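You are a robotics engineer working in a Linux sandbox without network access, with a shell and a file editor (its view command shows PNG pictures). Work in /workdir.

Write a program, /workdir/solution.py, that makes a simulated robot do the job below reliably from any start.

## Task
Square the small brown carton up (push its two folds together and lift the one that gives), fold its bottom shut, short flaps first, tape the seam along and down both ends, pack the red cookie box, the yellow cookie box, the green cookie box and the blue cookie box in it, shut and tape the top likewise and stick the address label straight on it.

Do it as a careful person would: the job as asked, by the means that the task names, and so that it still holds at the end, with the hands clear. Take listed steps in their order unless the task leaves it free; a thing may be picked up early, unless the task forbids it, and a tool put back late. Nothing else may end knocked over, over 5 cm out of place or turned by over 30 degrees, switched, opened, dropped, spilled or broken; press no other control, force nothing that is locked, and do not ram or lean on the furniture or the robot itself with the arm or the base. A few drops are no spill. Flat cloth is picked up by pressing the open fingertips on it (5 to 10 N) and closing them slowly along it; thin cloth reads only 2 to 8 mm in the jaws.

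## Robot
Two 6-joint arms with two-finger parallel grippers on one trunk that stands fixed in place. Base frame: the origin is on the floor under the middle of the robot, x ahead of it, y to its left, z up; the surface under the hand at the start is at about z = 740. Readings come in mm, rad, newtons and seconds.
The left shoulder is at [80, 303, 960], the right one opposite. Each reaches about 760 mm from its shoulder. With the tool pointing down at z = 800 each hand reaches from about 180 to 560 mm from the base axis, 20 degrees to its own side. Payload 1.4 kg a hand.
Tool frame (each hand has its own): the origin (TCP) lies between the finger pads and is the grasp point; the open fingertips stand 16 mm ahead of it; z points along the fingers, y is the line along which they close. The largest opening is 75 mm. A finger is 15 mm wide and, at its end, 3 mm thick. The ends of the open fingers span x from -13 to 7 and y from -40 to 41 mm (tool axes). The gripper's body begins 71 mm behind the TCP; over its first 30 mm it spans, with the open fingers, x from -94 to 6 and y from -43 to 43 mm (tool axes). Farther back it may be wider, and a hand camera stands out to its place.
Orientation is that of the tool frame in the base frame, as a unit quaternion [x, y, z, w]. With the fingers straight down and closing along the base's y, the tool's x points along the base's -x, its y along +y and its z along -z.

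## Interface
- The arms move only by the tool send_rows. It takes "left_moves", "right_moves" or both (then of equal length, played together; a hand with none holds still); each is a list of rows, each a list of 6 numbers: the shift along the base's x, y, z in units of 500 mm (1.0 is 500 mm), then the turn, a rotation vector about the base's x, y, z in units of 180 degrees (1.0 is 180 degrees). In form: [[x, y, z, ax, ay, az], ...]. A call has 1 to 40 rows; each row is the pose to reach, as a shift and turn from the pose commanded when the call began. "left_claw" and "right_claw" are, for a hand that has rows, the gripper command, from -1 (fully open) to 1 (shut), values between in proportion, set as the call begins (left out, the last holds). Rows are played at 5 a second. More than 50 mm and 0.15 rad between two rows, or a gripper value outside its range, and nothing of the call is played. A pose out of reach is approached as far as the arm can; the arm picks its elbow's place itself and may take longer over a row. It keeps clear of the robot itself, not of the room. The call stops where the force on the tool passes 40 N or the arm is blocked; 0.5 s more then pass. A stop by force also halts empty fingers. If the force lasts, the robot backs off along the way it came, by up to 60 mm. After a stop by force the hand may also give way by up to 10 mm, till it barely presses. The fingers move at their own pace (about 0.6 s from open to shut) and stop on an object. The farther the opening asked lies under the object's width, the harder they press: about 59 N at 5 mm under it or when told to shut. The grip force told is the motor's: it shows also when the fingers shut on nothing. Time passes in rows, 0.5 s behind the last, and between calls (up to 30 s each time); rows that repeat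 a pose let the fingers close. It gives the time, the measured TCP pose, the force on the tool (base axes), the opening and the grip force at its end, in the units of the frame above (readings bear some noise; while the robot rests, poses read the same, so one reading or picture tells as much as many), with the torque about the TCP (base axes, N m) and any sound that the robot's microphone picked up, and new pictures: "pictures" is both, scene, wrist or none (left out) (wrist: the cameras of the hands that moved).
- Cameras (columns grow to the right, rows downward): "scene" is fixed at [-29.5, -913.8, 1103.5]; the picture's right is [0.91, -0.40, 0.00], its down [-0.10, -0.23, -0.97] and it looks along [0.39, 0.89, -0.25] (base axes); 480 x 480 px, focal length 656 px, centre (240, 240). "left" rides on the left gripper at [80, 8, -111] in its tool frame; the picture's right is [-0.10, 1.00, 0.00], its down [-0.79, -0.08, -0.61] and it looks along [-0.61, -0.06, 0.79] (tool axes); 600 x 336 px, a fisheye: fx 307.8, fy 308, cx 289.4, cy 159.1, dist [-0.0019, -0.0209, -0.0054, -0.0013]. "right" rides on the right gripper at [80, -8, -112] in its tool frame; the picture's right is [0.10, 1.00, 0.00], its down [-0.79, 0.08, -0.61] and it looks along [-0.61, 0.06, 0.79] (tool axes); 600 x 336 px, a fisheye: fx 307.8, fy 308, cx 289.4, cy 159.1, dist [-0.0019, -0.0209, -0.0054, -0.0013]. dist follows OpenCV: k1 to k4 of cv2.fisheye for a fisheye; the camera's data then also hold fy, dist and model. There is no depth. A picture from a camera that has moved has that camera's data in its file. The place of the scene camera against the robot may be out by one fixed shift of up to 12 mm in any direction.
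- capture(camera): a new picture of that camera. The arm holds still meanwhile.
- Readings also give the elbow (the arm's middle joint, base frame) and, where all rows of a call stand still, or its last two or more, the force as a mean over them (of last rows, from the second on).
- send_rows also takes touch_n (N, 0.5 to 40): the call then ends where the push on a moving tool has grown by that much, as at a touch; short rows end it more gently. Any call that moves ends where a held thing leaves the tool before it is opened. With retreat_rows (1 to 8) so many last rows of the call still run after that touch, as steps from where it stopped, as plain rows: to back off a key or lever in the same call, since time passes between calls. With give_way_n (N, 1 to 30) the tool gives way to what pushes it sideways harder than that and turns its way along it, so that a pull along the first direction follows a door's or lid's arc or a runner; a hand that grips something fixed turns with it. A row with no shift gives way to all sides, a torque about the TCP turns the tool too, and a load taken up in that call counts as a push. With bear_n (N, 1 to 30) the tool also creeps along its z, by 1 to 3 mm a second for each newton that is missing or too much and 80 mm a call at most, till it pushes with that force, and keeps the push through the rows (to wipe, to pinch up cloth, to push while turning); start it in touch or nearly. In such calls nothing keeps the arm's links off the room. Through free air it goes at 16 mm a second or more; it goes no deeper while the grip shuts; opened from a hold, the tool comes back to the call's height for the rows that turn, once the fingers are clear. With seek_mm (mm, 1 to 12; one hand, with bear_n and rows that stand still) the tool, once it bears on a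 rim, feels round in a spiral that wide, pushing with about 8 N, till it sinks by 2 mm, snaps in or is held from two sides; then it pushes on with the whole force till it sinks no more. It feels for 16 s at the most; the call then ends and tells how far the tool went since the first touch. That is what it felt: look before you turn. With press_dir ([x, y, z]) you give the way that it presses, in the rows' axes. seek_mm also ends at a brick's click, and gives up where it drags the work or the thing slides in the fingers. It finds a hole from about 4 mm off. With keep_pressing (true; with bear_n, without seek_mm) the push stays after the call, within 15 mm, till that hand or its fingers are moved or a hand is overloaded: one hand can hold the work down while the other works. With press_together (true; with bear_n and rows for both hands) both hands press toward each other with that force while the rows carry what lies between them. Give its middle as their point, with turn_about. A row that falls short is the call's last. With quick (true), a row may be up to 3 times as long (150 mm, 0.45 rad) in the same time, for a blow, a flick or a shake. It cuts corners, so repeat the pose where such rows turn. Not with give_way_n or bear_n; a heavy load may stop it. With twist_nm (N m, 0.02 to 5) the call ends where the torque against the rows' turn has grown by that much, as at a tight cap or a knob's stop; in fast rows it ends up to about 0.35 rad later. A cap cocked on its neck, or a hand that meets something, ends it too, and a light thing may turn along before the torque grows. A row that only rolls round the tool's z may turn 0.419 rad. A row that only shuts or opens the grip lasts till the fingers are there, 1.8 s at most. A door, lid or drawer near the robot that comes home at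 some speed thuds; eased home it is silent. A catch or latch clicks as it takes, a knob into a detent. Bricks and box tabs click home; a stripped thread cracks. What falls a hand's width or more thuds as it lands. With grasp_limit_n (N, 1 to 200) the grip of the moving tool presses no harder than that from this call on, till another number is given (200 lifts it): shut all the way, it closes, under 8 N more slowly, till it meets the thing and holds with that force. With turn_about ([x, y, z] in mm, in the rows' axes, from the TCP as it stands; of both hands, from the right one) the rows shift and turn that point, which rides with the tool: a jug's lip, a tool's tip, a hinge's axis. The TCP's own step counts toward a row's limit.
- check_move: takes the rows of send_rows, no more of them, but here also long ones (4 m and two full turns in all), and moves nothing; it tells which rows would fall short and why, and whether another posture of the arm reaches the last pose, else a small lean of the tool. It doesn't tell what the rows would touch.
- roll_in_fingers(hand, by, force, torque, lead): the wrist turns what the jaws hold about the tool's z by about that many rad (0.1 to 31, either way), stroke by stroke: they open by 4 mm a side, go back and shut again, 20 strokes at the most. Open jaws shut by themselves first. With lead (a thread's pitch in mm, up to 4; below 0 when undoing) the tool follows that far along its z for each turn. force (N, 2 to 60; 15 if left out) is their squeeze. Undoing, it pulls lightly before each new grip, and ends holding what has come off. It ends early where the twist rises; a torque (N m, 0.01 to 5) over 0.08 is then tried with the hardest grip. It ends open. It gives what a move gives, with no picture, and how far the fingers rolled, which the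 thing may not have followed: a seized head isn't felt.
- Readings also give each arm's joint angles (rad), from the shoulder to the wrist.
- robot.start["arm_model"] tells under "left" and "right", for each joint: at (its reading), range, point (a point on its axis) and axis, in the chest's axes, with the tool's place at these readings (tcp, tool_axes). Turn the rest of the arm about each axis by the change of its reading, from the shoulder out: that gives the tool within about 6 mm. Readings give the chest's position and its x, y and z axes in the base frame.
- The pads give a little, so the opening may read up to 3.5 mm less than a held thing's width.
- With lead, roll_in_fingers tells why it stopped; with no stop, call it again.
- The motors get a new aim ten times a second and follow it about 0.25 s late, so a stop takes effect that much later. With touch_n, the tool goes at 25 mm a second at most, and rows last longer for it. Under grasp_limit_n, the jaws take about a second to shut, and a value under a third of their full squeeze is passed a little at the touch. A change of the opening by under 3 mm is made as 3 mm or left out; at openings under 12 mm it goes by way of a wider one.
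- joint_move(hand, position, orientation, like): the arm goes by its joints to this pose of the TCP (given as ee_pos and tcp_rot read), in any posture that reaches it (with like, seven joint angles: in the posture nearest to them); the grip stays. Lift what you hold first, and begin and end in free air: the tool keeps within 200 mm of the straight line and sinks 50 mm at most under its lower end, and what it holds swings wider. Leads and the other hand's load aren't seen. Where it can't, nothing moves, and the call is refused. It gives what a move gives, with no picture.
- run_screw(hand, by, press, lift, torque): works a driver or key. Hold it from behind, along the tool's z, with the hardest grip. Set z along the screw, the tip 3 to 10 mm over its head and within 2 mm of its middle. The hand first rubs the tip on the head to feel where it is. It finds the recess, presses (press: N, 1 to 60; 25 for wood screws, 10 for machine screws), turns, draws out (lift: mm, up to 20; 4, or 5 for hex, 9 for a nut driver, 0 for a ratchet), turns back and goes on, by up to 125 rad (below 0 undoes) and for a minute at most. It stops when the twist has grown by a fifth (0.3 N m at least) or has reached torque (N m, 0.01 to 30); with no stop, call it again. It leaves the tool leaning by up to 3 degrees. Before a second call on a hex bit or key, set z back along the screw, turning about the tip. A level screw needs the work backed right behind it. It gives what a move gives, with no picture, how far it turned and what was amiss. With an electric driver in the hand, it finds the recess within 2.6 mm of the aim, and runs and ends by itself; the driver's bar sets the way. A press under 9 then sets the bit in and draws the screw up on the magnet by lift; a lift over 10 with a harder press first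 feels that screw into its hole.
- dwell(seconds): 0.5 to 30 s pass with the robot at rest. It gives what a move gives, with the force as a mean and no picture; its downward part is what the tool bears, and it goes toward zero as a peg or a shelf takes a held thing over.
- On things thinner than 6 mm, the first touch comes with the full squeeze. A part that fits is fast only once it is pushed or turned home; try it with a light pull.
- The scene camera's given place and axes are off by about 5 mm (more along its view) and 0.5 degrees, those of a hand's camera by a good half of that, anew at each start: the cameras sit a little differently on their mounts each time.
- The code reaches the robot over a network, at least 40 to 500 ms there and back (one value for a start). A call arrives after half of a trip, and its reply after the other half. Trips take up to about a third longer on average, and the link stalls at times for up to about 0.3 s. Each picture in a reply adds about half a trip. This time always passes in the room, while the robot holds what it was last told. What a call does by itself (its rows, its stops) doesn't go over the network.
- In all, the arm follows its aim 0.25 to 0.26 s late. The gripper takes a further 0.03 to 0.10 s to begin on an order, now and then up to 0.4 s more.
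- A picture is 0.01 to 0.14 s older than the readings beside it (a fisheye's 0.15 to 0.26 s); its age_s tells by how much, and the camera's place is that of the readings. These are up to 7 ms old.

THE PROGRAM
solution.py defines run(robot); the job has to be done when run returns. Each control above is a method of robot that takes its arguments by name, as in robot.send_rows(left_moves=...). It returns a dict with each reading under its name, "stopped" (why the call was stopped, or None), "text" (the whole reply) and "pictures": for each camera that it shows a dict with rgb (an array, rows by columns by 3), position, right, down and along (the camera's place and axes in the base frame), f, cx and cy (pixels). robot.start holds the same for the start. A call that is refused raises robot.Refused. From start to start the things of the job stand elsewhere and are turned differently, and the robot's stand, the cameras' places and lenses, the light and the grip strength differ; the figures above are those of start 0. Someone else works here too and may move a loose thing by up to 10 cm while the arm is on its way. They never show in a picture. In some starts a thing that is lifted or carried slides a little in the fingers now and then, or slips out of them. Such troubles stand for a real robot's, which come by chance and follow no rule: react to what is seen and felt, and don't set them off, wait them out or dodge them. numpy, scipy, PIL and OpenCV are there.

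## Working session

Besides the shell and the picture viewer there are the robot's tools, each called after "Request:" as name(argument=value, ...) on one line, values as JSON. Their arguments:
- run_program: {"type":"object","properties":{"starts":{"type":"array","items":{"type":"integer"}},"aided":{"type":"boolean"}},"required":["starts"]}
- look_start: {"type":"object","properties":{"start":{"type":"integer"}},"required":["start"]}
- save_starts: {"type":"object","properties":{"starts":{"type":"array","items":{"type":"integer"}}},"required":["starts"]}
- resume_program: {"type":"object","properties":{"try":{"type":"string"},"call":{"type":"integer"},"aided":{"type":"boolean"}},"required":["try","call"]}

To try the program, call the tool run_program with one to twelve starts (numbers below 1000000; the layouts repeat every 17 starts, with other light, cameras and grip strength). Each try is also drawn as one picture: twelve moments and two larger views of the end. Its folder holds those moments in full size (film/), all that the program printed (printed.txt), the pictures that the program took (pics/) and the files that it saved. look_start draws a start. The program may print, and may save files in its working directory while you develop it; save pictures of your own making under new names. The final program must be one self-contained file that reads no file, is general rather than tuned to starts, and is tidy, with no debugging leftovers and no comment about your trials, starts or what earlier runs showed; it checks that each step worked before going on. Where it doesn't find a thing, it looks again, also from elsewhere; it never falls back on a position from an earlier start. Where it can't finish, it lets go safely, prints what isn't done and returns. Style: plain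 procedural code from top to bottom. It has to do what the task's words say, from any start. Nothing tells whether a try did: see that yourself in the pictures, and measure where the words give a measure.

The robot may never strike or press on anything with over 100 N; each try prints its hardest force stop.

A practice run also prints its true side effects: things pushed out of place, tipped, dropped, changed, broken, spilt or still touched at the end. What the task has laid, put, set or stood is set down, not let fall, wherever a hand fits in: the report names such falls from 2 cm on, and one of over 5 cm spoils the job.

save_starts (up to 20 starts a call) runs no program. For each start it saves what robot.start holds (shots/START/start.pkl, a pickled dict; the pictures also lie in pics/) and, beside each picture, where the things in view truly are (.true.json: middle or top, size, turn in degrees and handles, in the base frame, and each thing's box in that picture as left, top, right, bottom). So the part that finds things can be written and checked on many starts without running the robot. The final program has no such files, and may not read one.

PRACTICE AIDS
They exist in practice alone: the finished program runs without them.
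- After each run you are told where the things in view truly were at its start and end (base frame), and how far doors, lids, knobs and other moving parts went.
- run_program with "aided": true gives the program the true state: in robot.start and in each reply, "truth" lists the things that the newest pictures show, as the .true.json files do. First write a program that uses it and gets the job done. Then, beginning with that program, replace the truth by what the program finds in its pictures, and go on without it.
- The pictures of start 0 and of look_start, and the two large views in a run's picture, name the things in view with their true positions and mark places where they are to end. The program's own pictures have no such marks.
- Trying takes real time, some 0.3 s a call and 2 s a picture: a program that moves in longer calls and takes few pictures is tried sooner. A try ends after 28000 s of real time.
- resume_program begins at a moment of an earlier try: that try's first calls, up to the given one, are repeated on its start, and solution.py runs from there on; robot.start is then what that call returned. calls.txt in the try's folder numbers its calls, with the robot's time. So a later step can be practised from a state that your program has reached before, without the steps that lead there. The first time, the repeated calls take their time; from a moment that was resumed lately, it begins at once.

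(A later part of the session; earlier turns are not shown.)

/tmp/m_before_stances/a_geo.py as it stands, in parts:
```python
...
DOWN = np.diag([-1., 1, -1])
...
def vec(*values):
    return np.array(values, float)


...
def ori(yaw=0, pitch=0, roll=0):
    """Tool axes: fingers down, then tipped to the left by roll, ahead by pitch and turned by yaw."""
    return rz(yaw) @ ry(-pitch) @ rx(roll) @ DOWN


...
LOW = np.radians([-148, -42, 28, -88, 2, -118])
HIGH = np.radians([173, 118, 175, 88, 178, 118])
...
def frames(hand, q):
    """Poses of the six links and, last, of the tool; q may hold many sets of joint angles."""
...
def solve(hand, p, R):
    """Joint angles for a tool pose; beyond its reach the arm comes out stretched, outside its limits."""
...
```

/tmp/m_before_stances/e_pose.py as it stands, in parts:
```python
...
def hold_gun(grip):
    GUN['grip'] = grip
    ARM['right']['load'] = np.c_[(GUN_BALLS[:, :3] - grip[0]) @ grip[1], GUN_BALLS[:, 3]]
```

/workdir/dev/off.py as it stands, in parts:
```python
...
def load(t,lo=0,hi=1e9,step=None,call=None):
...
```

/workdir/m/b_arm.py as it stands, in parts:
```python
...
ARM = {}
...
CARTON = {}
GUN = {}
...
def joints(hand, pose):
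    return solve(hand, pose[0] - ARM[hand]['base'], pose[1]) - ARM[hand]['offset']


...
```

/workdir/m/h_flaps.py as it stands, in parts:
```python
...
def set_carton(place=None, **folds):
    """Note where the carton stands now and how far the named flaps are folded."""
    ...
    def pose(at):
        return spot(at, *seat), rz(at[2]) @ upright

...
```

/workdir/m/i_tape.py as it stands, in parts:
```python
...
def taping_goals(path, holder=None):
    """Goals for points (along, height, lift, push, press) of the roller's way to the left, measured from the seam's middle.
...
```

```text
start 106: the program ran to its end; ended at 208 s after 91 calls; force stops 0; side effects: none; picture: runs/147_start106/film.png
truly, at the start (base frame, mm): red cookie box middle [437.0, 376.0, 759.0], turned -102.0 degrees; small brown carton inside top [412.0, 39.0, 818.0], turned -101.0 degrees; yellow cookie box middle [543.0, 223.0, 759.0], turned 1.0 degrees; green cookie box middle [688.0, 219.0, 759.0], turned 95.0 degrees; blue cookie box middle [632.0, -95.0, 759.0], turned -161.0 degrees; address label middle [447.0, -472.0, 815.0], turned -91.0 degrees; small brown carton left bottom flap middle [378.0, 71.0, 748.0], turned to 0.0 degrees (shut 90.0, open 0.0); small brown carton front bottom flap middle [370.0, 47.0, 741.0], turned to 0.0 degrees (shut 90.0, open 0.0); small brown carton left wall middle [461.0, 55.0, 748.0], turned to 2.0 degrees (shut 90.0, open 0.0); label feeder middle [473.0, -472.0, 777.0], turned -91.0 degrees; red tape gun middle [425.0, -311.0, 769.0], turned 6.0 degrees; small brown carton left top flap middle [544.0, 38.0, 748.0], turned to 0.0 degrees (shut 90.0, open 0.0); small brown carton front top flap middle [542.0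, 13.0, 741.0], turned to 0.0 degrees (shut 90.0, open 0.0); small brown carton back bottom flap middle [340.0, -100.0, 750.0], turned to 0.0 degrees (shut 90.0, open 0.0); small brown carton back wall middle [427.0, -117.0, 750.0], turned to 178.0 degrees (shut 90.0, open 0.0); small brown carton right bottom flap middle [339.0, -125.0, 744.0], turned to -0.0 degrees (shut 90.0, open 0.0)
truly, at the end (base frame, mm): small brown carton middle [456.0, 30.0, 741.0], turned -101.0 degrees; red cookie box middle [437.0, 376.0, 759.0], turned -102.0 degrees; small brown carton inside top [412.0, 39.0, 818.0], turned -101.0 degrees; yellow cookie box middle [357.0, 445.0, 759.0], turned -19.0 degrees; green cookie box middle [688.0, 219.0, 759.0], turned 95.0 degrees; blue cookie box middle [310.0, 346.0, 759.0], turned -113.0 degrees; address label middle [447.0, -472.0, 815.0], turned -91.0 degrees; small brown carton left wall middle [461.0, 55.0, 748.0], turned to 2.0 degrees (shut 90.0, open 0.0); small brown carton left bottom flap middle [378.0, 71.0, 748.0], turned to 0.0 degrees (shut 90.0, open 0.0); small brown carton front bottom flap middle [370.0, 47.0, 741.0], turned to 0.0 degrees (shut 90.0, open 0.0); small brown carton left top flap middle [544.0, 38.0, 748.0], turned to 0.0 degrees (shut 90.0, open 0.0); small brown carton front top flap middle [542.0, 13.0, 741.0], turned to 0.0 degrees (shut 90.0, open 0.0); small brown carton back wall middle [427.0, -117.0, 750.0], turned to 178.0 degrees (shut 90.0, open 0.0); small brown carton back bottom flap middle [340.0, -100.0, 750.0], turned to 0.0 degrees (shut 90.0, open 0.0); small brown carton right wall middle [422.0, -142.0, 744.0], turned to 2.0 degrees (shut 90.0, open 0.0); small brown carton right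 bottom flap middle [339.0, -125.0, 744.0], turned to -0.0 degrees (shut 90.0, open 0.0)
truly, parts that move: small brown carton left bottom flap turns from 90 (shut) to 0 (open) degrees: 0 at the start, 0 to 0 on the way, 0 at the end; small brown carton front bottom flap turns from 90 (shut) to 0 (open) degrees: 0 at the start, 0 to 0 on the way, 0 at the end; small brown carton left wall turns from 90 (shut) to 0 (open) degrees: 2 at the start, 2 to 2 on the way, 2 at the end; small brown carton left top flap turns from 90 (shut) to 0 (open) degrees: 0 at the start, 0 to 0 on the way, 0 at the end; small brown carton front top flap turns from 90 (shut) to 0 (open) degrees: 0 at the start, 0 to 0 on the way, 0 at the end; small brown carton back bottom flap turns from 90 (shut) to 0 (open) degrees: 0 at the start, 0 to 0 on the way, 0 at the end; small brown carton back wall turns from 90 (shut) to 0 (open) degrees: 178 at the start, 178 to 178 on the way, 178 at the end; small brown carton right bottom flap turns from 90 (shut) to 0 (open) degrees: -0 at the start, -0 to -0 on the way, -0 at the end
FAIL 1 # 91 the left hand fell short (row 1: the arm would meet the other arm; short by 33.0 mm and 0.052 rad)

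start 110: the program ran to its end; ended at 1239 s after 572 calls; force stops 0; side effects: none; picture: runs/147_start110/film.png
truly, at the start (base frame, mm): small brown carton middle [401.0, 24.0, 741.0], turned 96.0 degrees; red cookie box middle [408.0, 445.0, 759.0], turned 2.0 degrees; small brown carton inside top [445.0, 28.0, 818.0], turned 96.0 degrees; yellow cookie box middle [539.0, 376.0, 759.0], turned 101.0 degrees; green cookie box middle [653.0, 314.0, 759.0], turned -131.0 degrees; blue cookie box middle [600.0, 201.0, 759.0], turned -85.0 degrees; address label middle [549.0, -397.0, 815.0], turned -99.0 degrees; small brown carton left top flap middle [319.0, -10.0, 748.0], turned to 0.0 degrees (shut 90.0, open 0.0); small brown carton front top flap middle [313.0, 14.0, 741.0], turned to 0.0 degrees (shut 90.0, open 0.0); small brown carton left wall middle [403.0, -1.0, 748.0], turned to 2.0 degrees (shut 90.0, open 0.0); small brown carton left bottom flap middle [487.0, 7.0, 748.0], turned to 0.0 degrees (shut 90.0, open 0.0); small brown carton back top flap middle [297.0, 163.0, 750.0], turned to 0.0 degrees (shut 90.0, open 0.0); small brown carton front bottom flap middle [488.0, 33.0, 741.0], turned to 0.0 degrees (shut 90.0, open 0.0); small brown carton right top flap middle [298.0, 189.0, 744.0], turned to -0.0 degrees (shut 90.0, open 0.0); small brown carton back wall middle [385.0, 173.0, 750.0], turned to 178.0 degrees (shut 90.0, open 0.0); red tape gun middle [464.0, -268.0, 769.0], turned -1.0 degrees
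truly, at the end (base frame, mm): small brown carton middle [484.0, -15.0, 791.0], turned -86.0 degrees; address label middle [376.0, -21.0, 843.0], turned 4.0 degrees; small brown carton right top flap middle [410.0, -86.0, 838.0], turned to 90.0 degrees (shut 90.0, open 0.0); small brown carton back top flap middle [369.0, -28.0, 841.0], turned to 90.3 degrees (shut 90.0, open 0.0); small brown carton right wall middle [414.0, -124.0, 791.0], turned to 88.0 degrees (shut 90.0, open 0.0); small brown carton left top flap middle [404.0, 41.0, 838.0], turned to 90.0 degrees (shut 90.0, open 0.0); small brown carton front top flap middle [446.0, -18.0, 841.0], turned to 89.9 degrees (shut 90.0, open 0.0); red tape gun middle [455.0, -270.0, 769.0], turned 0.0 degrees
truly, parts that move: small brown carton left top flap turns from 90 (shut) to 0 (open) degrees: 0 at the start, 0 to 134.4 on the way, 90 at the end; small brown carton front top flap turns from 90 (shut) to 0 (open) degrees: 0 at the start, -5.8 to 89.9 on the way, 89.9 at the end; small brown carton left wall turns from 90 (shut) to 0 (open) degrees: 2 at the start, 2 to 135 on the way, 88 at the end; small brown carton left bottom flap turns from 90 (shut) to 0 (open) degrees: 0 at the start, -0.5 to 151.9 on the way, 89.7 at the end; small brown carton back top flap turns from 90 (shut) to 0 (open) degrees: 0 at the start, 0 to 90.3 on the way, 90.3 at the end; small brown carton front bottom flap turns from 90 (shut) to 0 (open) degrees: 0 at the start, 0 to 90.3 on the way, 90 at the end; small brown carton right top flap turns from 90 (shut) to 0 (open) degrees: -0 at the start, -1.5 to 134.4 on the way, 90 at the end; small brown carton back wall turns from 90 (shut) to 0 (open) degrees: 178 at the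 start, 45 to 178 on the way, 92 at the end
OK to 16 # 572

start 111: the program ran to its end; ended at 1125 s after 570 calls; force stops 0; side effects: none; picture: runs/147_start111/film.png
truly, at the start (base frame, mm): small brown carton middle [252.0, 149.0, 741.0], turned -69.0 degrees; red cookie box middle [446.0, 135.0, 759.0], turned -79.0 degrees; small brown carton inside top [210.0, 133.0, 818.0], turned -69.0 degrees; yellow cookie box middle [372.0, 458.0, 759.0], turned 85.0 degrees; green cookie box middle [231.0, 376.0, 759.0], turned 103.0 degrees; blue cookie box middle [443.0, 349.0, 759.0], turned -116.0 degrees; address label middle [517.0, -407.0, 815.0], turned -87.0 degrees; small brown carton back wall middle [305.0, 8.0, 750.0], turned to 178.0 degrees (shut 90.0, open 0.0); small brown carton back bottom flap middle [222.0, -22.0, 750.0], turned to 0.0 degrees (shut 90.0, open 0.0); small brown carton back top flap middle [387.0, 39.0, 750.0], turned to 0.0 degrees (shut 90.0, open 0.0); small brown carton front bottom flap middle [170.0, 118.0, 741.0], turned to 0.0 degrees (shut 90.0, open 0.0); small brown carton left wall middle [243.0, 172.0, 748.0], turned to 2.0 degrees (shut 90.0, open 0.0); small brown carton left bottom flap middle [164.0, 143.0, 748.0], turned to 0.0 degrees (shut 90.0, open 0.0); small brown carton front top flap middle [334.0, 180.0, 741.0], turned to 0.0 degrees (shut 90.0, open 0.0); small brown carton left top flap middle [322.0, 202.0, 748.0], turned to 0.0 degrees (shut 90.0, open 0.0); red tape gun middle [422.0, -230.0, 769.0], turned 8.0 degrees
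truly, at the end (base frame, mm): small brown carton middle [481.0, -17.0, 791.0], turned -87.0 degrees; address label middle [375.0, -24.0, 843.0], turned 3.0 degrees; small brown carton right top flap middle [407.0, -87.0, 838.0], turned to 90.0 degrees (shut 90.0, open 0.0); small brown carton left top flap middle [403.0, 41.0, 838.0], turned to 90.0 degrees (shut 90.0, open 0.0); small brown carton back top flap middle [366.0, -27.0, 841.0], turned to 90.3 degrees (shut 90.0, open 0.0); small brown carton left wall middle [400.0, 79.0, 791.0], turned to 88.1 degrees (shut 90.0, open 0.0); small brown carton right wall middle [409.0, -124.0, 791.0], turned to 88.1 degrees (shut 90.0, open 0.0); small brown carton front top flap middle [443.0, -19.0, 842.0], turned to 89.7 degrees (shut 90.0, open 0.0)
truly, parts that move: small brown carton back wall turns from 90 (shut) to 0 (open) degrees: 178 at the start, 45 to 178 on the way, 91.9 at the end; small brown carton back bottom flap turns from 90 (shut) to 0 (open) degrees: 0 at the start, -6.9 to 90.1 on the way, 90 at the end; small brown carton back top flap turns from 90 (shut) to 0 (open) degrees: 0 at the start, -0.7 to 90.3 on the way, 90.3 at the end; small brown carton front bottom flap turns from 90 (shut) to 0 (open) degrees: 0 at the start, 0 to 90.3 on the way, 90 at the end; small brown carton left wall turns from 90 (shut) to 0 (open) degrees: 2 at the start, 2 to 135 on the way, 88.1 at the end; small brown carton left bottom flap turns from 90 (shut) to 0 (open) degrees: 0 at the start, -0.2 to 152.1 on the way, 89.7 at the end; small brown carton front top flap turns from 90 (shut) to 0 (open) degrees: 0 at the start, -5 to 89.7 on the way, 89.7 at the end; small brown carton left top flap turns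 from 90 (shut) to 0 (open) degrees: 0 at the start, 0 to 134.4 on the way, 90 at the end
OK to 16 # 570

start 112: the program ran to its end; ended at 1198 s after 546 calls; force stops 0; side effects: none; picture: runs/147_start112/film.png
truly, at the start (base frame, mm): small brown carton middle [260.0, 84.0, 741.0], turned -86.0 degrees; red cookie box middle [291.0, 331.0, 759.0], turned -126.0 degrees; small brown carton inside top [216.0, 81.0, 818.0], turned -86.0 degrees; yellow cookie box middle [413.0, 270.0, 759.0], turned 12.0 degrees; green cookie box middle [478.0, 423.0, 759.0], turned 8.0 degrees; blue cookie box middle [320.0, 503.0, 759.0], turned -155.0 degrees; address label middle [465.0, -407.0, 815.0], turned -97.0 degrees; small brown carton back wall middle [271.0, -65.0, 750.0], turned to 178.0 degrees (shut 90.0, open 0.0); small brown carton left wall middle [259.0, 110.0, 748.0], turned to 2.0 degrees (shut 90.0, open 0.0); small brown carton back top flap middle [359.0, -59.0, 750.0], turned to 0.0 degrees (shut 90.0, open 0.0); small brown carton front top flap middle [348.0, 91.0, 741.0], turned to 0.0 degrees (shut 90.0, open 0.0); small brown carton right wall middle [273.0, -90.0, 744.0], turned to 2.0 degrees (shut 90.0, open 0.0); small brown carton left top flap middle [343.0, 116.0, 748.0], turned to 0.0 degrees (shut 90.0, open 0.0); small brown carton back bottom flap middle [183.0, -71.0, 750.0], turned to 0.0 degrees (shut 90.0, open 0.0); small brown carton front bottom flap middle [173.0, 78.0, 741.0], turned to 0.0 degrees (shut 90.0, open 0.0); small brown carton left bottom flap middle [174.0, 103.0, 748.0], turned to 0.0 degrees (shut 90.0, open 0.0)
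truly, at the end (base frame, mm): small brown carton middle [484.0, -18.0, 791.0], turned -87.0 degrees; address label middle [377.0, -25.0, 843.0], turned 3.0 degrees; small brown carton right top flap middle [411.0, -88.0, 838.0], turned to 90.0 degrees (shut 90.0, open 0.0); small brown carton left top flap middle [406.0, 39.0, 838.0], turned to 90.0 degrees (shut 90.0, open 0.0); small brown carton back top flap middle [370.0, -29.0, 841.0], turned to 90.3 degrees (shut 90.0, open 0.0); red tape gun middle [341.0, -245.0, 769.0], turned 5.0 degrees; small brown carton right wall middle [414.0, -126.0, 791.0], turned to 88.1 degrees (shut 90.0, open 0.0); small brown carton left wall middle [402.0, 77.0, 791.0], turned to 88.1 degrees (shut 90.0, open 0.0); small brown carton front top flap middle [446.0, -20.0, 841.0], turned to 90.1 degrees (shut 90.0, open 0.0)
truly, parts that move: small brown carton back wall turns from 90 (shut) to 0 (open) degrees: 178 at the start, 45 to 178 on the way, 91.9 at the end; small brown carton left wall turns from 90 (shut) to 0 (open) degrees: 2 at the start, 2 to 135 on the way, 88.1 at the end; small brown carton back top flap turns from 90 (shut) to 0 (open) degrees: 0 at the start, -0.7 to 90.3 on the way, 90.3 at the end; small brown carton front top flap turns from 90 (shut) to 0 (open) degrees: 0 at the start, -5.5 to 90.2 on the way, 90.1 at the end; small brown carton right wall turns from 90 (shut) to 0 (open) degrees: 2 at the start, 2 to 135 on the way, 88.1 at the end; small brown carton left top flap turns from 90 (shut) to 0 (open) degrees: 0 at the start, -0.2 to 134.4 on the way, 90 at the end; small brown carton back bottom flap turns from 90 (shut) to 0 (open) degrees: 0 at the start, -8 to 90.2 on the way,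 90 at the end; small brown carton front bottom flap turns from 90 (shut) to 0 (open) degrees: 0 at the start, 0 to 90.3 on the way, 90 at the end
OK to 16 # 546

start 113: the program ran to its end; ended at 1210 s after 576 calls; force stops 0; side effects: none; picture: runs/147_start113/film.png
truly, at the start (base frame, mm): small brown carton middle [397.0, 79.0, 741.0], turned -77.0 degrees; red cookie box middle [505.0, 313.0, 759.0], turned -27.0 degrees; small brown carton inside top [354.0, 69.0, 818.0], turned -77.0 degrees; yellow cookie box middle [397.0, 313.0, 759.0], turned -122.0 degrees; green cookie box middle [615.0, 229.0, 759.0], turned -90.0 degrees; blue cookie box middle [529.0, 465.0, 759.0], turned -179.0 degrees; address label middle [426.0, -418.0, 815.0], turned -104.0 degrees; small brown carton back bottom flap middle [346.0, -87.0, 750.0], turned to 0.0 degrees (shut 90.0, open 0.0); small brown carton front bottom flap middle [312.0, 59.0, 741.0], turned to 0.0 degrees (shut 90.0, open 0.0); small brown carton left bottom flap middle [309.0, 84.0, 748.0], turned to 0.0 degrees (shut 90.0, open 0.0); small brown carton back wall middle [432.0, -67.0, 750.0], turned to 178.0 degrees (shut 90.0, open 0.0); small brown carton left wall middle [392.0, 103.0, 748.0], turned to 2.0 degrees (shut 90.0, open 0.0); small brown carton back top flap middle [518.0, -47.0, 750.0], turned to 0.0 degrees (shut 90.0, open 0.0); small brown carton front top flap middle [483.0, 99.0, 741.0], turned to 0.0 degrees (shut 90.0, open 0.0); small brown carton left top flap middle [474.0, 123.0, 748.0], turned to 0.0 degrees (shut 90.0, open 0.0); apple middle [-26.0, 698.0, 831.0], turned 24.0 degrees
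truly, at the end (base frame, mm): small brown carton middle [486.0, -16.0, 791.0], turned -87.0 degrees; address label middle [379.0, -24.0, 845.0], turned 3.0 degrees; small brown carton right top flap middle [412.0, -86.0, 838.0], turned to 90.0 degrees (shut 90.0, open 0.0); small brown carton left top flap middle [407.0, 41.0, 838.0], turned to 90.0 degrees (shut 90.0, open 0.0); small brown carton back top flap middle [371.0, -27.0, 841.0], turned to 90.3 degrees (shut 90.0, open 0.0); small brown carton right wall middle [415.0, -124.0, 791.0], turned to 88.1 degrees (shut 90.0, open 0.0); small brown carton left wall middle [403.0, 79.0, 791.0], turned to 88.1 degrees (shut 90.0, open 0.0); small brown carton front top flap middle [448.0, -18.0, 842.0], turned to 88.6 degrees (shut 90.0, open 0.0)
truly, parts that move: small brown carton back bottom flap turns from 90 (shut) to 0 (open) degrees: 0 at the start, -8.6 to 90.1 on the way, 90 at the end; small brown carton front bottom flap turns from 90 (shut) to 0 (open) degrees: 0 at the start, 0 to 90.3 on the way, 90 at the end; small brown carton left bottom flap turns from 90 (shut) to 0 (open) degrees: 0 at the start, -0.2 to 152 on the way, 89.7 at the end; small brown carton back wall turns from 90 (shut) to 0 (open) degrees: 178 at the start, 45 to 178 on the way, 91.9 at the end; small brown carton left wall turns from 90 (shut) to 0 (open) degrees: 2 at the start, 2 to 135 on the way, 88.1 at the end; small brown carton back top flap turns from 90 (shut) to 0 (open) degrees: 0 at the start, 0 to 90.3 on the way, 90.3 at the end; small brown carton front top flap turns from 90 (shut) to 0 (open) degrees: 0 at the start, -6.5 to 88.6 on the way, 88.6 at the end; small brown carton left top flap turns from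 90 (shut) to 0 (open) degrees: 0 at the start, 0 to 134.4 on the way, 90 at the end
OK to 16 # 576

start 114: the program ran to its end; ended at 1133 s after 545 calls; force stops 0; side effects: none; picture: runs/147_start114/film.png
truly, at the start (base frame, mm): red cookie box middle [352.0, 433.0, 759.0], turned -135.0 degrees; small brown carton inside top [435.0, 97.0, 818.0], turned -109.0 degrees; yellow cookie box middle [339.0, 313.0, 759.0], turned -168.0 degrees; green cookie box middle [564.0, 278.0, 759.0], turned 126.0 degrees; blue cookie box middle [532.0, 473.0, 759.0], turned -77.0 degrees; address label middle [574.0, -381.0, 815.0], turned -87.0 degrees; small brown carton back bottom flap middle [345.0, -31.0, 750.0], turned to 0.0 degrees (shut 90.0, open 0.0); small brown carton back wall middle [428.0, -60.0, 750.0], turned to 178.0 degrees (shut 90.0, open 0.0); small brown carton front bottom flap middle [394.0, 111.0, 741.0], turned to 0.0 degrees (shut 90.0, open 0.0); small brown carton left bottom flap middle [406.0, 133.0, 748.0], turned to 0.0 degrees (shut 90.0, open 0.0); small brown carton left wall middle [485.0, 105.0, 748.0], turned to 2.0 degrees (shut 90.0, open 0.0); small brown carton back top flap middle [511.0, -89.0, 750.0], turned to 0.0 degrees (shut 90.0, open 0.0); small brown carton front top flap middle [560.0, 53.0, 741.0], turned to 0.0 degrees (shut 90.0, open 0.0); small brown carton left top flap middle [565.0, 78.0, 748.0], turned to 0.0 degrees (shut 90.0, open 0.0); red tape gun middle [539.0, -241.0, 769.0], turned 15.0 degrees
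truly, at the end (base frame, mm): small brown carton middle [489.0, -18.0, 791.0], turned -87.0 degrees; address label middle [381.0, -18.0, 843.0], turned 2.0 degrees; small brown carton right top flap middle [414.0, -87.0, 838.0], turned to 90.0 degrees (shut 90.0, open 0.0); small brown carton back top flap middle [374.0, -28.0, 841.0], turned to 90.3 degrees (shut 90.0, open 0.0); small brown carton right wall middle [418.0, -125.0, 791.0], turned to 88.1 degrees (shut 90.0, open 0.0); small brown carton left top flap middle [410.0, 40.0, 838.0], turned to 90.0 degrees (shut 90.0, open 0.0); small brown carton front top flap middle [451.0, -19.0, 841.0], turned to 90.0 degrees (shut 90.0, open 0.0)
truly, parts that move: small brown carton back bottom flap turns from 90 (shut) to 0 (open) degrees: 0 at the start, -8.4 to 90.3 on the way, 90 at the end; small brown carton back wall turns from 90 (shut) to 0 (open) degrees: 178 at the start, 45 to 178 on the way, 91.9 at the end; small brown carton front bottom flap turns from 90 (shut) to 0 (open) degrees: 0 at the start, 0 to 90.3 on the way, 90 at the end; small brown carton left bottom flap turns from 90 (shut) to 0 (open) degrees: 0 at the start, -0.4 to 152.6 on the way, 89.7 at the end; small brown carton left wall turns from 90 (shut) to 0 (open) degrees: 2 at the start, 2 to 135 on the way, 88.1 at the end; small brown carton back top flap turns from 90 (shut) to 0 (open) degrees: 0 at the start, 0 to 90.3 on the way, 90.3 at the end; small brown carton front top flap turns from 90 (shut) to 0 (open) degrees: 0 at the start, -5.9 to 90 on the way, 90 at the end; small brown carton left top flap turns from 90 (shut) to 0 (open) degrees: 0 at the start, 0 to 134.4 on the way, 90 at the end
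OK to 16 # 545

start 115: the program ran to its end; ended at 1297 s after 559 calls; force stops 0; side effects: none; picture: runs/147_start115/film.png
truly, at the start (base frame, mm): small brown carton middle [306.0, 25.0, 741.0], turned -93.0 degrees; red cookie box middle [293.0, 355.0, 759.0], turned -42.0 degrees; small brown carton inside top [261.0, 28.0, 818.0], turned -93.0 degrees; yellow cookie box middle [232.0, 238.0, 759.0], turned 28.0 degrees; green cookie box middle [424.0, 297.0, 759.0], turned 36.0 degrees; blue cookie box middle [438.0, 177.0, 759.0], turned 68.0 degrees; address label middle [369.0, -458.0, 815.0], turned -93.0 degrees; small brown carton left wall middle [307.0, 51.0, 748.0], turned to 2.0 degrees (shut 90.0, open 0.0); small brown carton front bottom flap middle [218.0, 30.0, 741.0], turned to 0.0 degrees (shut 90.0, open 0.0); small brown carton left bottom flap middle [223.0, 55.0, 748.0], turned to 0.0 degrees (shut 90.0, open 0.0); small brown carton back wall middle [299.0, -124.0, 750.0], turned to 178.0 degrees (shut 90.0, open 0.0); small brown carton back bottom flap middle [211.0, -120.0, 750.0], turned to 0.0 degrees (shut 90.0, open 0.0); small brown carton left top flap middle [392.0, 47.0, 748.0], turned to 0.0 degrees (shut 90.0, open 0.0); small brown carton front top flap middle [394.0, 21.0, 741.0], turned to 0.0 degrees (shut 90.0, open 0.0); small brown carton back top flap middle [387.0, -128.0, 750.0], turned to 0.0 degrees (shut 90.0, open 0.0); red tape gun middle [298.0, -331.0, 769.0], turned 7.0 degrees
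truly, at the end (base frame, mm): small brown carton middle [486.0, -16.0, 791.0], turned -87.0 degrees; address label middle [378.0, -24.0, 843.0], turned 1.0 degrees; small brown carton right top flap middle [412.0, -85.0, 838.0], turned to 90.0 degrees (shut 90.0, open 0.0); small brown carton left top flap middle [408.0, 42.0, 838.0], turned to 90.0 degrees (shut 90.0, open 0.0); small brown carton back top flap middle [372.0, -26.0, 841.0], turned to 90.3 degrees (shut 90.0, open 0.0); small brown carton left wall middle [405.0, 80.0, 791.0], turned to 88.0 degrees (shut 90.0, open 0.0); small brown carton right wall middle [415.0, -123.0, 791.0], turned to 88.0 degrees (shut 90.0, open 0.0); red tape gun middle [302.0, -326.0, 769.0], turned 9.0 degrees; small brown carton front top flap middle [449.0, -18.0, 841.0], turned to 90.2 degrees (shut 90.0, open 0.0)
truly, parts that move: small brown carton left wall turns from 90 (shut) to 0 (open) degrees: 2 at the start, 2 to 135 on the way, 88 at the end; small brown carton front bottom flap turns from 90 (shut) to 0 (open) degrees: 0 at the start, 0 to 90.3 on the way, 90 at the end; small brown carton left bottom flap turns from 90 (shut) to 0 (open) degrees: 0 at the start, 0 to 152.1 on the way, 89.7 at the end; small brown carton back wall turns from 90 (shut) to 0 (open) degrees: 178 at the start, 45 to 178 on the way, 92 at the end; small brown carton back bottom flap turns from 90 (shut) to 0 (open) degrees: 0 at the start, -7.3 to 90.1 on the way, 90 at the end; small brown carton left top flap turns from 90 (shut) to 0 (open) degrees: 0 at the start, 0 to 134.4 on the way, 90 at the end; small brown carton front top flap turns from 90 (shut) to 0 (open) degrees: 0 at the start, -6.5 to 90.3 on the way,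 90.2 at the end; small brown carton back top flap turns from 90 (shut) to 0 (open) degrees: 0 at the start, -0.3 to 90.3 on the way, 90.3 at the end
OK to 16 # 559

start 116: the program ran to its end; ended at 1198 s after 557 calls; force stops 0; side effects: none; picture: runs/147_start116/film.png
truly, at the start (base frame, mm): small brown carton middle [303.0, 102.0, 741.0], turned -80.0 degrees; red cookie box middle [392.0, 401.0, 759.0], turned -68.0 degrees; small brown carton inside top [259.0, 95.0, 818.0], turned -80.0 degrees; yellow cookie box middle [355.0, 281.0, 759.0], turned 131.0 degrees; green cookie box middle [587.0, 376.0, 759.0], turned -38.0 degrees; blue cookie box middle [521.0, 235.0, 759.0], turned 35.0 degrees; address label middle [485.0, -397.0, 815.0], turned -76.0 degrees; small brown carton back bottom flap middle [241.0, -60.0, 750.0], turned to 0.0 degrees (shut 90.0, open 0.0); small brown carton back wall middle [328.0, -46.0, 750.0], turned to 178.0 degrees (shut 90.0, open 0.0); small brown carton right bottom flap middle [249.0, -85.0, 744.0], turned to -0.0 degrees (shut 90.0, open 0.0); small brown carton right wall middle [332.0, -71.0, 744.0], turned to 2.0 degrees (shut 90.0, open 0.0); small brown carton front bottom flap middle [217.0, 87.0, 741.0], turned to 0.0 degrees (shut 90.0, open 0.0); small brown carton left bottom flap middle [216.0, 113.0, 748.0], turned to 0.0 degrees (shut 90.0, open 0.0); small brown carton left wall middle [299.0, 127.0, 748.0], turned to 2.0 degrees (shut 90.0, open 0.0); small brown carton back top flap middle [415.0, -31.0, 750.0], turned to 0.0 degrees (shut 90.0, open 0.0); small brown carton front top flap middle [390.0, 117.0, 741.0], turned to 0.0 degrees (shut 90.0, open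 0.0)
truly, at the end (base frame, mm): small brown carton middle [484.0, -13.0, 791.0], turned -86.0 degrees; address label middle [374.0, -12.0, 843.0], turned 4.0 degrees; small brown carton right top flap middle [412.0, -84.0, 838.0], turned to 90.0 degrees (shut 90.0, open 0.0); small brown carton left top flap middle [405.0, 43.0, 838.0], turned to 90.0 degrees (shut 90.0, open 0.0); small brown carton back top flap middle [370.0, -26.0, 841.0], turned to 90.3 degrees (shut 90.0, open 0.0); small brown carton left wall middle [401.0, 81.0, 791.0], turned to 88.0 degrees (shut 90.0, open 0.0); small brown carton right wall middle [416.0, -122.0, 791.0], turned to 88.0 degrees (shut 90.0, open 0.0); small brown carton front top flap middle [446.0, -15.0, 841.0], turned to 90.0 degrees (shut 90.0, open 0.0)
truly, parts that move: small brown carton back bottom flap turns from 90 (shut) to 0 (open) degrees: 0 at the start, -7.1 to 90.2 on the way, 90 at the end; small brown carton back wall turns from 90 (shut) to 0 (open) degrees: 178 at the start, 45 to 178 on the way, 92 at the end; small brown carton right bottom flap turns from 90 (shut) to 0 (open) degrees: -0 at the start, -0 to 151.6 on the way, 89.7 at the end; small brown carton right wall turns from 90 (shut) to 0 (open) degrees: 2 at the start, 2 to 135 on the way, 88 at the end; small brown carton front bottom flap turns from 90 (shut) to 0 (open) degrees: 0 at the start, 0 to 90.3 on the way, 90 at the end; small brown carton left bottom flap turns from 90 (shut) to 0 (open) degrees: 0 at the start, 0 to 151.9 on the way, 89.7 at the end; small brown carton left wall turns from 90 (shut) to 0 (open) degrees: 2 at the start, 2 to 135 on the way, 88 at the end; small brown carton back top flap turns from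 90 (shut) to 0 (open) degrees: 0 at the start, -2.1 to 90.3 on the way, 90.3 at the end
OK to 16 # 557

start 117: the program ran to its end; ended at 1212 s after 584 calls; force stops 0; side effects: none; picture: runs/147_start117/film.png
truly, at the start (base frame, mm): red cookie box middle [353.0, 408.0, 759.0], turned 174.0 degrees; small brown carton inside top [568.0, 25.0, 818.0], turned 178.0 degrees; yellow cookie box middle [440.0, 175.0, 759.0], turned 9.0 degrees; green cookie box middle [467.0, 403.0, 759.0], turned 161.0 degrees; blue cookie box middle [617.0, 219.0, 759.0], turned 152.0 degrees; address label middle [573.0, -374.0, 815.0], turned -85.0 degrees; small brown carton right top flap middle [388.0, -97.0, 744.0], turned to -0.0 degrees (shut 90.0, open 0.0); small brown carton back top flap middle [413.0, -101.0, 750.0], turned to 0.0 degrees (shut 90.0, open 0.0); small brown carton right wall middle [391.0, -12.0, 744.0], turned to 2.0 degrees (shut 90.0, open 0.0); small brown carton back wall middle [416.0, -13.0, 750.0], turned to 178.0 degrees (shut 90.0, open 0.0); small brown carton right bottom flap middle [395.0, 72.0, 744.0], turned to -0.0 degrees (shut 90.0, open 0.0); small brown carton back bottom flap middle [420.0, 74.0, 750.0], turned to 0.0 degrees (shut 90.0, open 0.0); red tape gun middle [486.0, -257.0, 769.0], turned 15.0 degrees; small brown carton front top flap middle [562.0, -107.0, 741.0], turned to 0.0 degrees (shut 90.0, open 0.0); small brown carton left top flap middle [588.0, -105.0, 748.0], turned to 0.0 degrees (shut 90.0, open 0.0); small brown carton left wall middle [591.0, -21.0, 748.0], turned to 2.0 degrees (shut 90.0, open 0.0)
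truly, at the end (base frame, mm): small brown carton middle [493.0, -15.0, 791.0], turned -88.0 degrees; address label middle [388.0, -21.0, 843.0], turned 2.0 degrees; small brown carton right top flap middle [418.0, -84.0, 838.0], turned to 90.0 degrees (shut 90.0, open 0.0); small brown carton left top flap middle [416.0, 43.0, 838.0], turned to 90.0 degrees (shut 90.0, open 0.0); small brown carton back top flap middle [378.0, -24.0, 841.0], turned to 90.3 degrees (shut 90.0, open 0.0); small brown carton right wall middle [420.0, -122.0, 791.0], turned to 88.0 degrees (shut 90.0, open 0.0); small brown carton front top flap middle [455.0, -17.0, 841.0], turned to 90.2 degrees (shut 90.0, open 0.0); small brown carton left wall middle [413.0, 81.0, 791.0], turned to 88.0 degrees (shut 90.0, open 0.0); red tape gun middle [477.0, -259.0, 769.0], turned 16.0 degrees
truly, parts that move: small brown carton right top flap turns from 90 (shut) to 0 (open) degrees: -0 at the start, -0.7 to 133 on the way, 90 at the end; small brown carton back top flap turns from 90 (shut) to 0 (open) degrees: 0 at the start, -0.4 to 90.3 on the way, 90.3 at the end; small brown carton right wall turns from 90 (shut) to 0 (open) degrees: 2 at the start, 2 to 92.4 on the way, 88 at the end; small brown carton back wall turns from 90 (shut) to 0 (open) degrees: 178 at the start, 45 to 178 on the way, 92 at the end; small brown carton right bottom flap turns from 90 (shut) to 0 (open) degrees: -0 at the start, -0.1 to 151.9 on the way, 89.7 at the end; small brown carton back bottom flap turns from 90 (shut) to 0 (open) degrees: 0 at the start, -8 to 90.3 on the way, 90 at the end; small brown carton front top flap turns from 90 (shut) to 0 (open) degrees: 0 at the start, -6.5 to 90.3 on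 the way, 90.2 at the end; small brown carton left top flap turns from 90 (shut) to 0 (open) degrees: 0 at the start, -1.5 to 134.5 on the way, 90 at the end
OK to 16 # 584
```

```bash
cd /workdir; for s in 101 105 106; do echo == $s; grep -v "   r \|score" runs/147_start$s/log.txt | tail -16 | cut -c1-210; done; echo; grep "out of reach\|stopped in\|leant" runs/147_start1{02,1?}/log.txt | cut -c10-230
```

```text
== 101
#243 5 l d[1 -6 -2] F[0 -3 12] w62 r d[-1 0 -2] F[-1 1 -1] w14 mid [410 -24 865] y-90 t90 th87 Bb82 Fb90 Lb90 Rb90
#244 0 l d[2 -10 -1] F[0 -4 13] w56 r d[-1 0 -2] F[0 1 -1] w14 mid [407 -22 865] y-92 t90 th87 Bb89 Fb90 Lb90 Rb90
#246 carton 175 [405.8 -19.7 -90.9 -1.8] 0.97 miss [-0.7 2.3 0.5]
#246 == 5 taking the tape gun t 503 cpu 33
#248 gun  [484.3 -321.7 6.6] 0.94 miss [1.3 -1.7 0.6]
#250 gun  [483.8 -320.3 6.4] 0.84 miss [0.8 -0.3 0.4]
#255 dragged gun [435.3 -327.1 66.8] [441. -329. 769.] y66.0 t0
#257 gun  [440.1 -327.5 66.7] 0.94 miss [-0.9 1.5 0.7]
#259 gun  [441.5 -327.5 65.8] 0.90 miss [0.5 1.5 -0.2]
#262 seat (array([1.4, 0.4, 1.8]), np.float64(0.3)) [0. 0. 0.]
#263 lifted rol [-196 -147 -92] true [-415 -147 -114] e11 t0 c [406 -22] -91
#264 ! stopped in row 28 (right hand): the held thing left the tool; the commanded pose is now the measured one
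#264 gun lost (old)[442. -329. 823.] y65.0 t0
#281 gun  [529.8 -426.5 96.9] 0.13 miss [46.8 -56.5 -15.1]
#283 gun  [533.3 -426.7 99.4] 0.19 miss [50.3 -56.7 -12.6]
#285 FAIL the gun was not found ['take_gun', '__exit__', 'gun_may_slip', 'sight']
== 105
#430 0 l d[9 -6 -1] F[2 -4 12] w56 r d[2 -1 1] F[0 1 -1] w14 mid [411 -20 791] y-87 t90 th88 Bt90 Ft86 Lt90 Rt90
#432 carton 101 [409.7 -17. -86.7 1.4] 0.96 miss [-1.3 2.5 0.5]
#432 == 11 taking the tape gun again t 913 cpu 48
#434 gun  [286.3 -370.2 82.8] 0.91 miss [-4.7 -0.2 0.8]
#436 gun  [287.8 -367.6 82.6] 0.81 miss [-3.2 2.4 0.6]
#439 seat (array([-1.8, 0.9, -0. ]), np.float64(0.2)) [0. 0. 0.]
#440 lifted rol [-205 73 -19] true [-479 71 -40] e11 t0 c [411 -20] -87 Ft86
#441 !  right hand out of reach, approached as far as the arm can: row 29 (row 29: joint 4 at its end (1 is at the shoulder); short by 5.0 mm and 0.017 rad)
#442 seat (array([-0.7, 0.6, 1.5]), np.float64(0.1)) [1.1 -0.3 1.5]
#442 == 12 taping the top t 938 cpu 49
#443 !  right hand out of reach, approached as far as the arm can: row 2 (row 2: joint 4 at its end (1 is at the shoulder); short by 19.0 mm and 0.105 rad)
#445 seat (array([-0.6, 0.8, 1.1]), np.float64(0.2)) [1.3 -0.1 1.1]
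#445 (-145, -54, 78, 0, 0) rol [-124 -24 -10] true [-126 -24 -5] e82 t97 c [411 -20] -87 Ft86
#446 !  right hand out of reach, approached as far as the arm can: row 1 (row 1: joint 4 at its end (1 is at the shoulder); short by 10.0 mm and 0.017 rad)
#446 low slack right -1.64 [40. 9. 164. -90. 124. -18.]
#446 FAIL the right hand fell short (row 1: joint 4 at its end (1 is at the shoulder); short by 10.0 mm and 0.017 rad) ['tape_seam', 'roll_tape', 'start_tape', 'roll', 'move']
== 106
#64 yellow 38 [540.5 223.8 1.8] 0.85 miss [-2.5 0.8 0.8]
#64 green 38 [684.2 217.1 94.4] 0.79 miss [-3.8 -1.9 -0.6]
#64 blue 38 [631.2 -94.6 16.3] 0.77 miss [-0.8 0.4 -2.7]
#64 == 1 laying the carton straight t 132 cpu 24
#64 carry yellow [540.5 223.8 1.8] left (0, 5, 0) [356.2 447. 161.6]
#67 yellow 38 [543.3 225. 1.4] 0.79 miss [0.3 2. 0.4]
#70 took yellow (0, 5, 0) 51.9 [542. 226. 806.] y1.0 t0
#75 yellow 38 [356.6 445.8 160.7] 0.76 miss [-0.4 0.8 -0.3]
#75 carry blue [631.2 -94.6 16.3] right (0, 51, 0) [315.6 349.3 66.7]
#78 blue 38 [633.7 -94.7 18.4] 0.74 miss [1.7 0.3 -0.6]
#81 took blue (0, 51, 0) 51.9 [625. -95. 793.] y-161.0 t2
#86 blue 38 [313.2 363.5 67.7] 0.50 miss [3.2 17.5 0.7]
#89 flat  [440.5 -45.5 -101.4] 0.99 miss [-1.2 -1.8 -0.4]
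#90 !  left hand out of reach, approached as far as the arm can: row 13 (row 13: the arm would meet the other arm; short by 21.0 mm and 0.035 rad)
#91 !  left hand out of reach, approached as far as the arm can: row 1 (row 1: the arm would meet the other arm; short by 33.0 mm and 0.052 rad)
#91 FAIL the left hand fell short (row 1: the arm would meet the other arm; short by 33.0 mm and 0.052 rad) ['lay_flat_straight', 'slide_flat', 'travel', 'go', 'move']

start102/log.txt:#114 ! stopped in row 6 (right hand): the held thing left the tool; the commanded pose is now the measured one
start102/log.txt:#259 !  right hand out of reach, approached as far as the arm can: row 2 (row 2: the arm would meet the other arm; short by 3.0 mm and 0.017 rad)
start102/log.txt:#260 !  left hand out of reach, approached as far as the arm can: row 1 (row 1: the arm would meet the other arm; short by 46.0 mm and 0.14 rad) right hand out of reach, approached as far as the arm can: 
start102/log.txt:#261 ! stopped in row 1 (left hand): the arm was blocked (hand on something outside); the commanded pose is now the measured one left hand out of reach, approached as far as the arm can: row 1 (row 1: the
start110/log.txt:#138 ! stopped in row 4 (right hand): the held thing left the tool; the commanded pose is now the measured one
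start111/log.txt:#152 ! stopped in row 5 (right hand): the held thing left the tool; the commanded pose is now the measured one
start112/log.txt:#122 ! stopped in row 4 (right hand): the held thing left the tool; the commanded pose is now the measured one
start113/log.txt:#70 ! stopped in row 3 (left hand): the held thing left the tool; the commanded pose is now the measured one
start113/log.txt:#143 ! stopped in row 5 (right hand): the held thing left the tool; the commanded pose is now the measured one
start114/log.txt:#122 ! stopped in row 7 (right hand): the held thing left the tool; the commanded pose is now the measured one
start115/log.txt:#136 ! stopped in row 4 (right hand): the held thing left the tool; the commanded pose is now the measured one
start116/log.txt:#125 ! stopped in row 6 (right hand): the held thing left the tool; the commanded pose is now the measured one
start117/log.txt:#122 ! stopped in row 6 (right hand): the held thing left the tool; the commanded pose is now the measured one
start117/log.txt:#226 ! stopped in row 5 (right hand): the held thing left the tool; the commanded pose is now the measured one
```

```bash
cd /workdir && tools/l 147_start102 244 268 | grep -v seat | cut -c1-330; grep -h "^#[0-9]* right \[" runs/1[34]*/log.txt | sed 's/.*right \[//; s/\].*//' | awk '{print $4,$5}' | sort -n | uniq | tr '\n' ';'; grep "^#[0-9]* right \[" runs/147_start105/log.txt; grep -h "plans" runs/14[0-7]*/log.txt | sed 's/.*plans \[(//; s/,.*//' | sort -n | tr '\n' ' '
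```

```text
#245 (118, -16, 30, 0, 0) rol [121 0 -14] true [117 1 -12] e31 t91 c [408 -24] -95
#247 ? every row is in reach
#249 !  heard: rip
#250 (114.5, -16, 30, -4, 0) rol [116 1 -19] true [118 6 -20] e31 t91 c [412 -24] -95 Ft-3
#251 !  heard: rip
#252 (114.5, -35, 29, -4, 0) rol [117 2 -32] true [117 6 -32] e31 t91 c [412 -24] -95 Ft-3
#253 !  heard: rip
#254 (114.5, -54, 28, -4, 0) rol [117 3 -52] true [119 6 -53] e30 t91 c [412 -24] -95 Ft-3
#256 (114.5, -54, 40, -4, 0) rol [117 3 -61] true [119 7 -63] e40 t91 c [412 -24] -95 Ft-3
#257 !  heard: snap
#258 (114.5, -54, 46, -4, 0) rol [117 3 -59] true [119 8 -59] e46 t91 c [412 -24] -95 Ft-3
#259 !  right hand out of reach, approached as far as the arm can: row 2 (row 2: the arm would meet the other arm; short by 3.0 mm and 0.017 rad)
#260 !  left hand out of reach, approached as far as the arm can: row 1 (row 1: the arm would meet the other arm; short by 46.0 mm and 0.14 rad) right hand out of reach, 
#261 ! stopped in row 1 (left hand): the arm was blocked (hand on something outside); the commanded pose is now the measured one left hand out of reach, approached as far
#263 (130, -54, 42, 0, 0) rol [135 -1 -44] true [134 1 -46] e43 t91 c [412 -24] -95
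#267 (-130, 55, 60, 0, 0) rol [-125 -2 56] true [-126 3 56] e61 t92 c [411 -26] -94
-5.3 0.6;-5.3 0.8;-5.2 0.6;-5.1 0.6;-4.9 0.7;-3.6 0.6;-3.4 0.7;-3.1 0.7;-2.9 0.8;-2.8 0.;-2.8 0.8;-2.7 0.2;-2.6 0.;-2.3 0.1;-1.9 -3.2;-1.9 0.4;-1.7 0.5;-1.6 -3.2;-1.5 0.4;-1.2 -3.3;-1. -0.4;-1. -1.5;-0.9 -0.3;-0.9 -0.6;-0.9 -1.4;-0.8 -0.5;-0.7 -1.5;-0.6 -1.5;-0.5 -1.6;-0.3 0.5;-0.2 -1.6;-0.1 0.5;-0. 0.4;0. 1.9;0.2 2.2;0.4 1.9;0.4 2.1;0.5 -2.;0.5 1.9;0.6 2.1;0.7 2.;0.8 -1.9;0.8 2.;0.9 -2.;0.9 1.9;0.9 2.;1. 0.3;1.1 -0.2;1.1 0.3;1.1 0.4;1.2 -0.2;1.2 0.3;1.5 -0.3;1.8 -0.;1.8 -0.2;2.4 -0.1;2.7 -0.;2.7 0.;2.8 -0.;3.3 -0.;3.5 0.1;3.6 -0.;#64 right [0.5 0.7 0.4 0.8 2. 2.8] [6.2 0.6 2.3] [-0.4 -1.2 -2.6] [0. -0.2 0.1]
7 8 9 9 10 10 10 11 11 11 11 12 12 12 12 13 14 14 14 14 14 14 14 14 14 14 15 15 15 15 15 16 16 16 16 16 16 16 16 16 16 16 17 17 17 17 18 18 18 18 18 18 19 19 19 19 20 20 
```

```bash
cd /workdir && cat > /tmp/a.py <<'E'
exec(open('/workdir/dev/off.py').read())
load('147_start105',1e8,call=442)
def ls(pose):
    q=joints('right',pose)+pose[2]; m=np.degrees(np.minimum(q-LOW,HIGH-q)); return 'J%d:%.0f'%(m.argmin()+1,m.min())
GUN['lead']=np.zeros(3)
path=[(-160,-54,78,0,0),(-119,-54,78,0,0),(-114.5,-54,78,5.5,0),(-52,11.5,56,0,7.5),(88,11.5,40,0,7.5),(118,-3,42,0,0),(118,-16,30,0,0),(114.5,-16,30,-4,0),(114.5,-54,28,-4,0),(135,45,55,0,0)]
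for off in (ARM['right']['offset'].copy(),np.zeros(6),np.radians([0,0,0,-6,0,0])):
  q=solve('right',vec(350,-300,850),DOWN); ARM['right'].update(offset=off,base=frames('right',q)[-1][0]-frames('right',q+off)[-1][0]); print(np.degrees(off))
  for rim,place in ((101,(411,-20,-87)),(175,(410,-22,-92))):
    CARTON['rim']=rim; set_carton(vec(*place))
    for pitch in ((12,8,4,0,-4) if rim==101 else (16,12,8)):
      for sk in ((0,4) if pitch==4 else (0,)):
        GUN['skew']=sk; hold_gun((vec(-40,-18,0),ori(180,pitch))); print('  ',rim,pitch,sk,*[ls(g['right']) for g in taping_goals(path)])
E
tools/o
```

```text
[0.5 0.7 0.4 0.8 2.  2.8]
   101 12 0 J4:-26 J4:-24 J4:-27 J4:7 J4:23 J4:24 J4:30 J5:28 J5:28 J4:26
   101 8 0 J4:-13 J4:-12 J4:-16 J4:16 J5:27 J5:28 J5:27 J5:24 J5:24 J5:28
   101 4 0 J4:-1 J4:0 J4:-4 J4:25 J5:24 J5:24 J5:23 J5:20 J5:19 J5:24
   101 4 4 J4:-1 J4:-0 J4:-4 J4:25 J5:27 J5:27 J5:26 J5:22 J5:22 J5:28
   101 0 0 J4:12 J4:12 J4:8 J5:32 J5:21 J5:20 J3:17 J5:15 J5:15 J5:21
   101 -4 0 J3:17 J3:22 J4:19 J5:30 J5:19 J5:17 J3:6 J3:11 J3:5 J5:18
   175 16 0 J4:-5 J4:-8 J4:-12 J4:15 J4:30 J4:31 J3:29 J5:29 J5:29 J5:32
   175 12 0 J4:7 J4:3 J4:-1 J4:23 J5:27 J5:29 J3:23 J5:25 J3:24 J5:28
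   175 8 0 J3:17 J4:15 J4:10 J5:31 J5:24 J5:25 J3:15 J3:18 J3:17 J5:25
[0. 0. 0. 0. 0. 0.]
   101 12 0 J4:-22 J4:-21 J4:-24 J4:10 J4:25 J4:26 J5:30 J5:27 J5:26 J4:29
   101 8 0 J4:-10 J4:-9 J4:-13 J4:18 J5:26 J5:26 J5:26 J5:22 J5:22 J5:26
   101 4 0 J4:2 J4:3 J4:-1 J4:27 J5:23 J5:23 J5:22 J5:18 J5:18 J5:23
   101 4 4 J4:2 J4:2 J4:-1 J4:27 J5:26 J5:26 J5:25 J5:21 J5:21 J5:27
   101 0 0 J4:14 J4:14 J4:10 J5:31 J5:20 J5:19 J3:15 J5:14 J3:13 J5:20
   101 -4 0 J3:18 J3:23 J4:21 J5:29 J5:17 J5:15 J3:2 J3:7 J3:1 J5:17
   175 16 0 J4:-3 J4:-6 J4:-10 J4:18 J5:30 J5:31 J3:27 J5:28 J5:28 J5:31
   175 12 0 J4:9 J4:6 J4:1 J4:26 J5:26 J5:27 J3:20 J3:23 J3:22 J5:27
   175 8 0 J3:18 J4:17 J4:12 J5:30 J5:22 J5:23 J3:12 J3:15 J3:15 J5:23
[ 0.  0.  0. -6.  0.  0.]
   101 12 0 J4:-15 J4:-13 J4:-16 J4:18 J5:32 J5:33 J3:29 J5:29 J3:27 J5:33
   101 8 0 J4:-4 J4:-2 J4:-5 J4:26 J5:28 J5:29 J3:24 J5:25 J3:22 J5:29
   101 4 0 J4:7 J4:9 J4:5 J4:34 J5:25 J5:25 J3:17 J3:20 J3:15 J5:25
   101 4 4 J4:7 J4:8 J4:5 J4:34 J5:29 J5:28 J5:27 J5:23 J5:23 J5:29
   101 0 0 J4:18 J4:20 J4:16 J5:34 J5:22 J5:21 J3:7 J3:11 J3:5 J5:22
   101 -4 0 J3:23 J3:27 J4:26 J5:32 J5:20 J5:18 J3:-15 J3:-5 J3:-15 J5:19
   175 16 0 J4:2 J4:1 J4:-3 J4:26 J5:32 J5:34 J3:22 J3:24 J3:23 J5:33
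   175 12 0 J4:13 J4:11 J4:7 J4:33 J5:28 J3:29 J3:14 J3:17 J3:16 J5:29
   175 8 0 J3:22 J4:22 J4:18 J5:33 J5:25 J3:23 J3:3 J3:7 J3:6 J3:23
```

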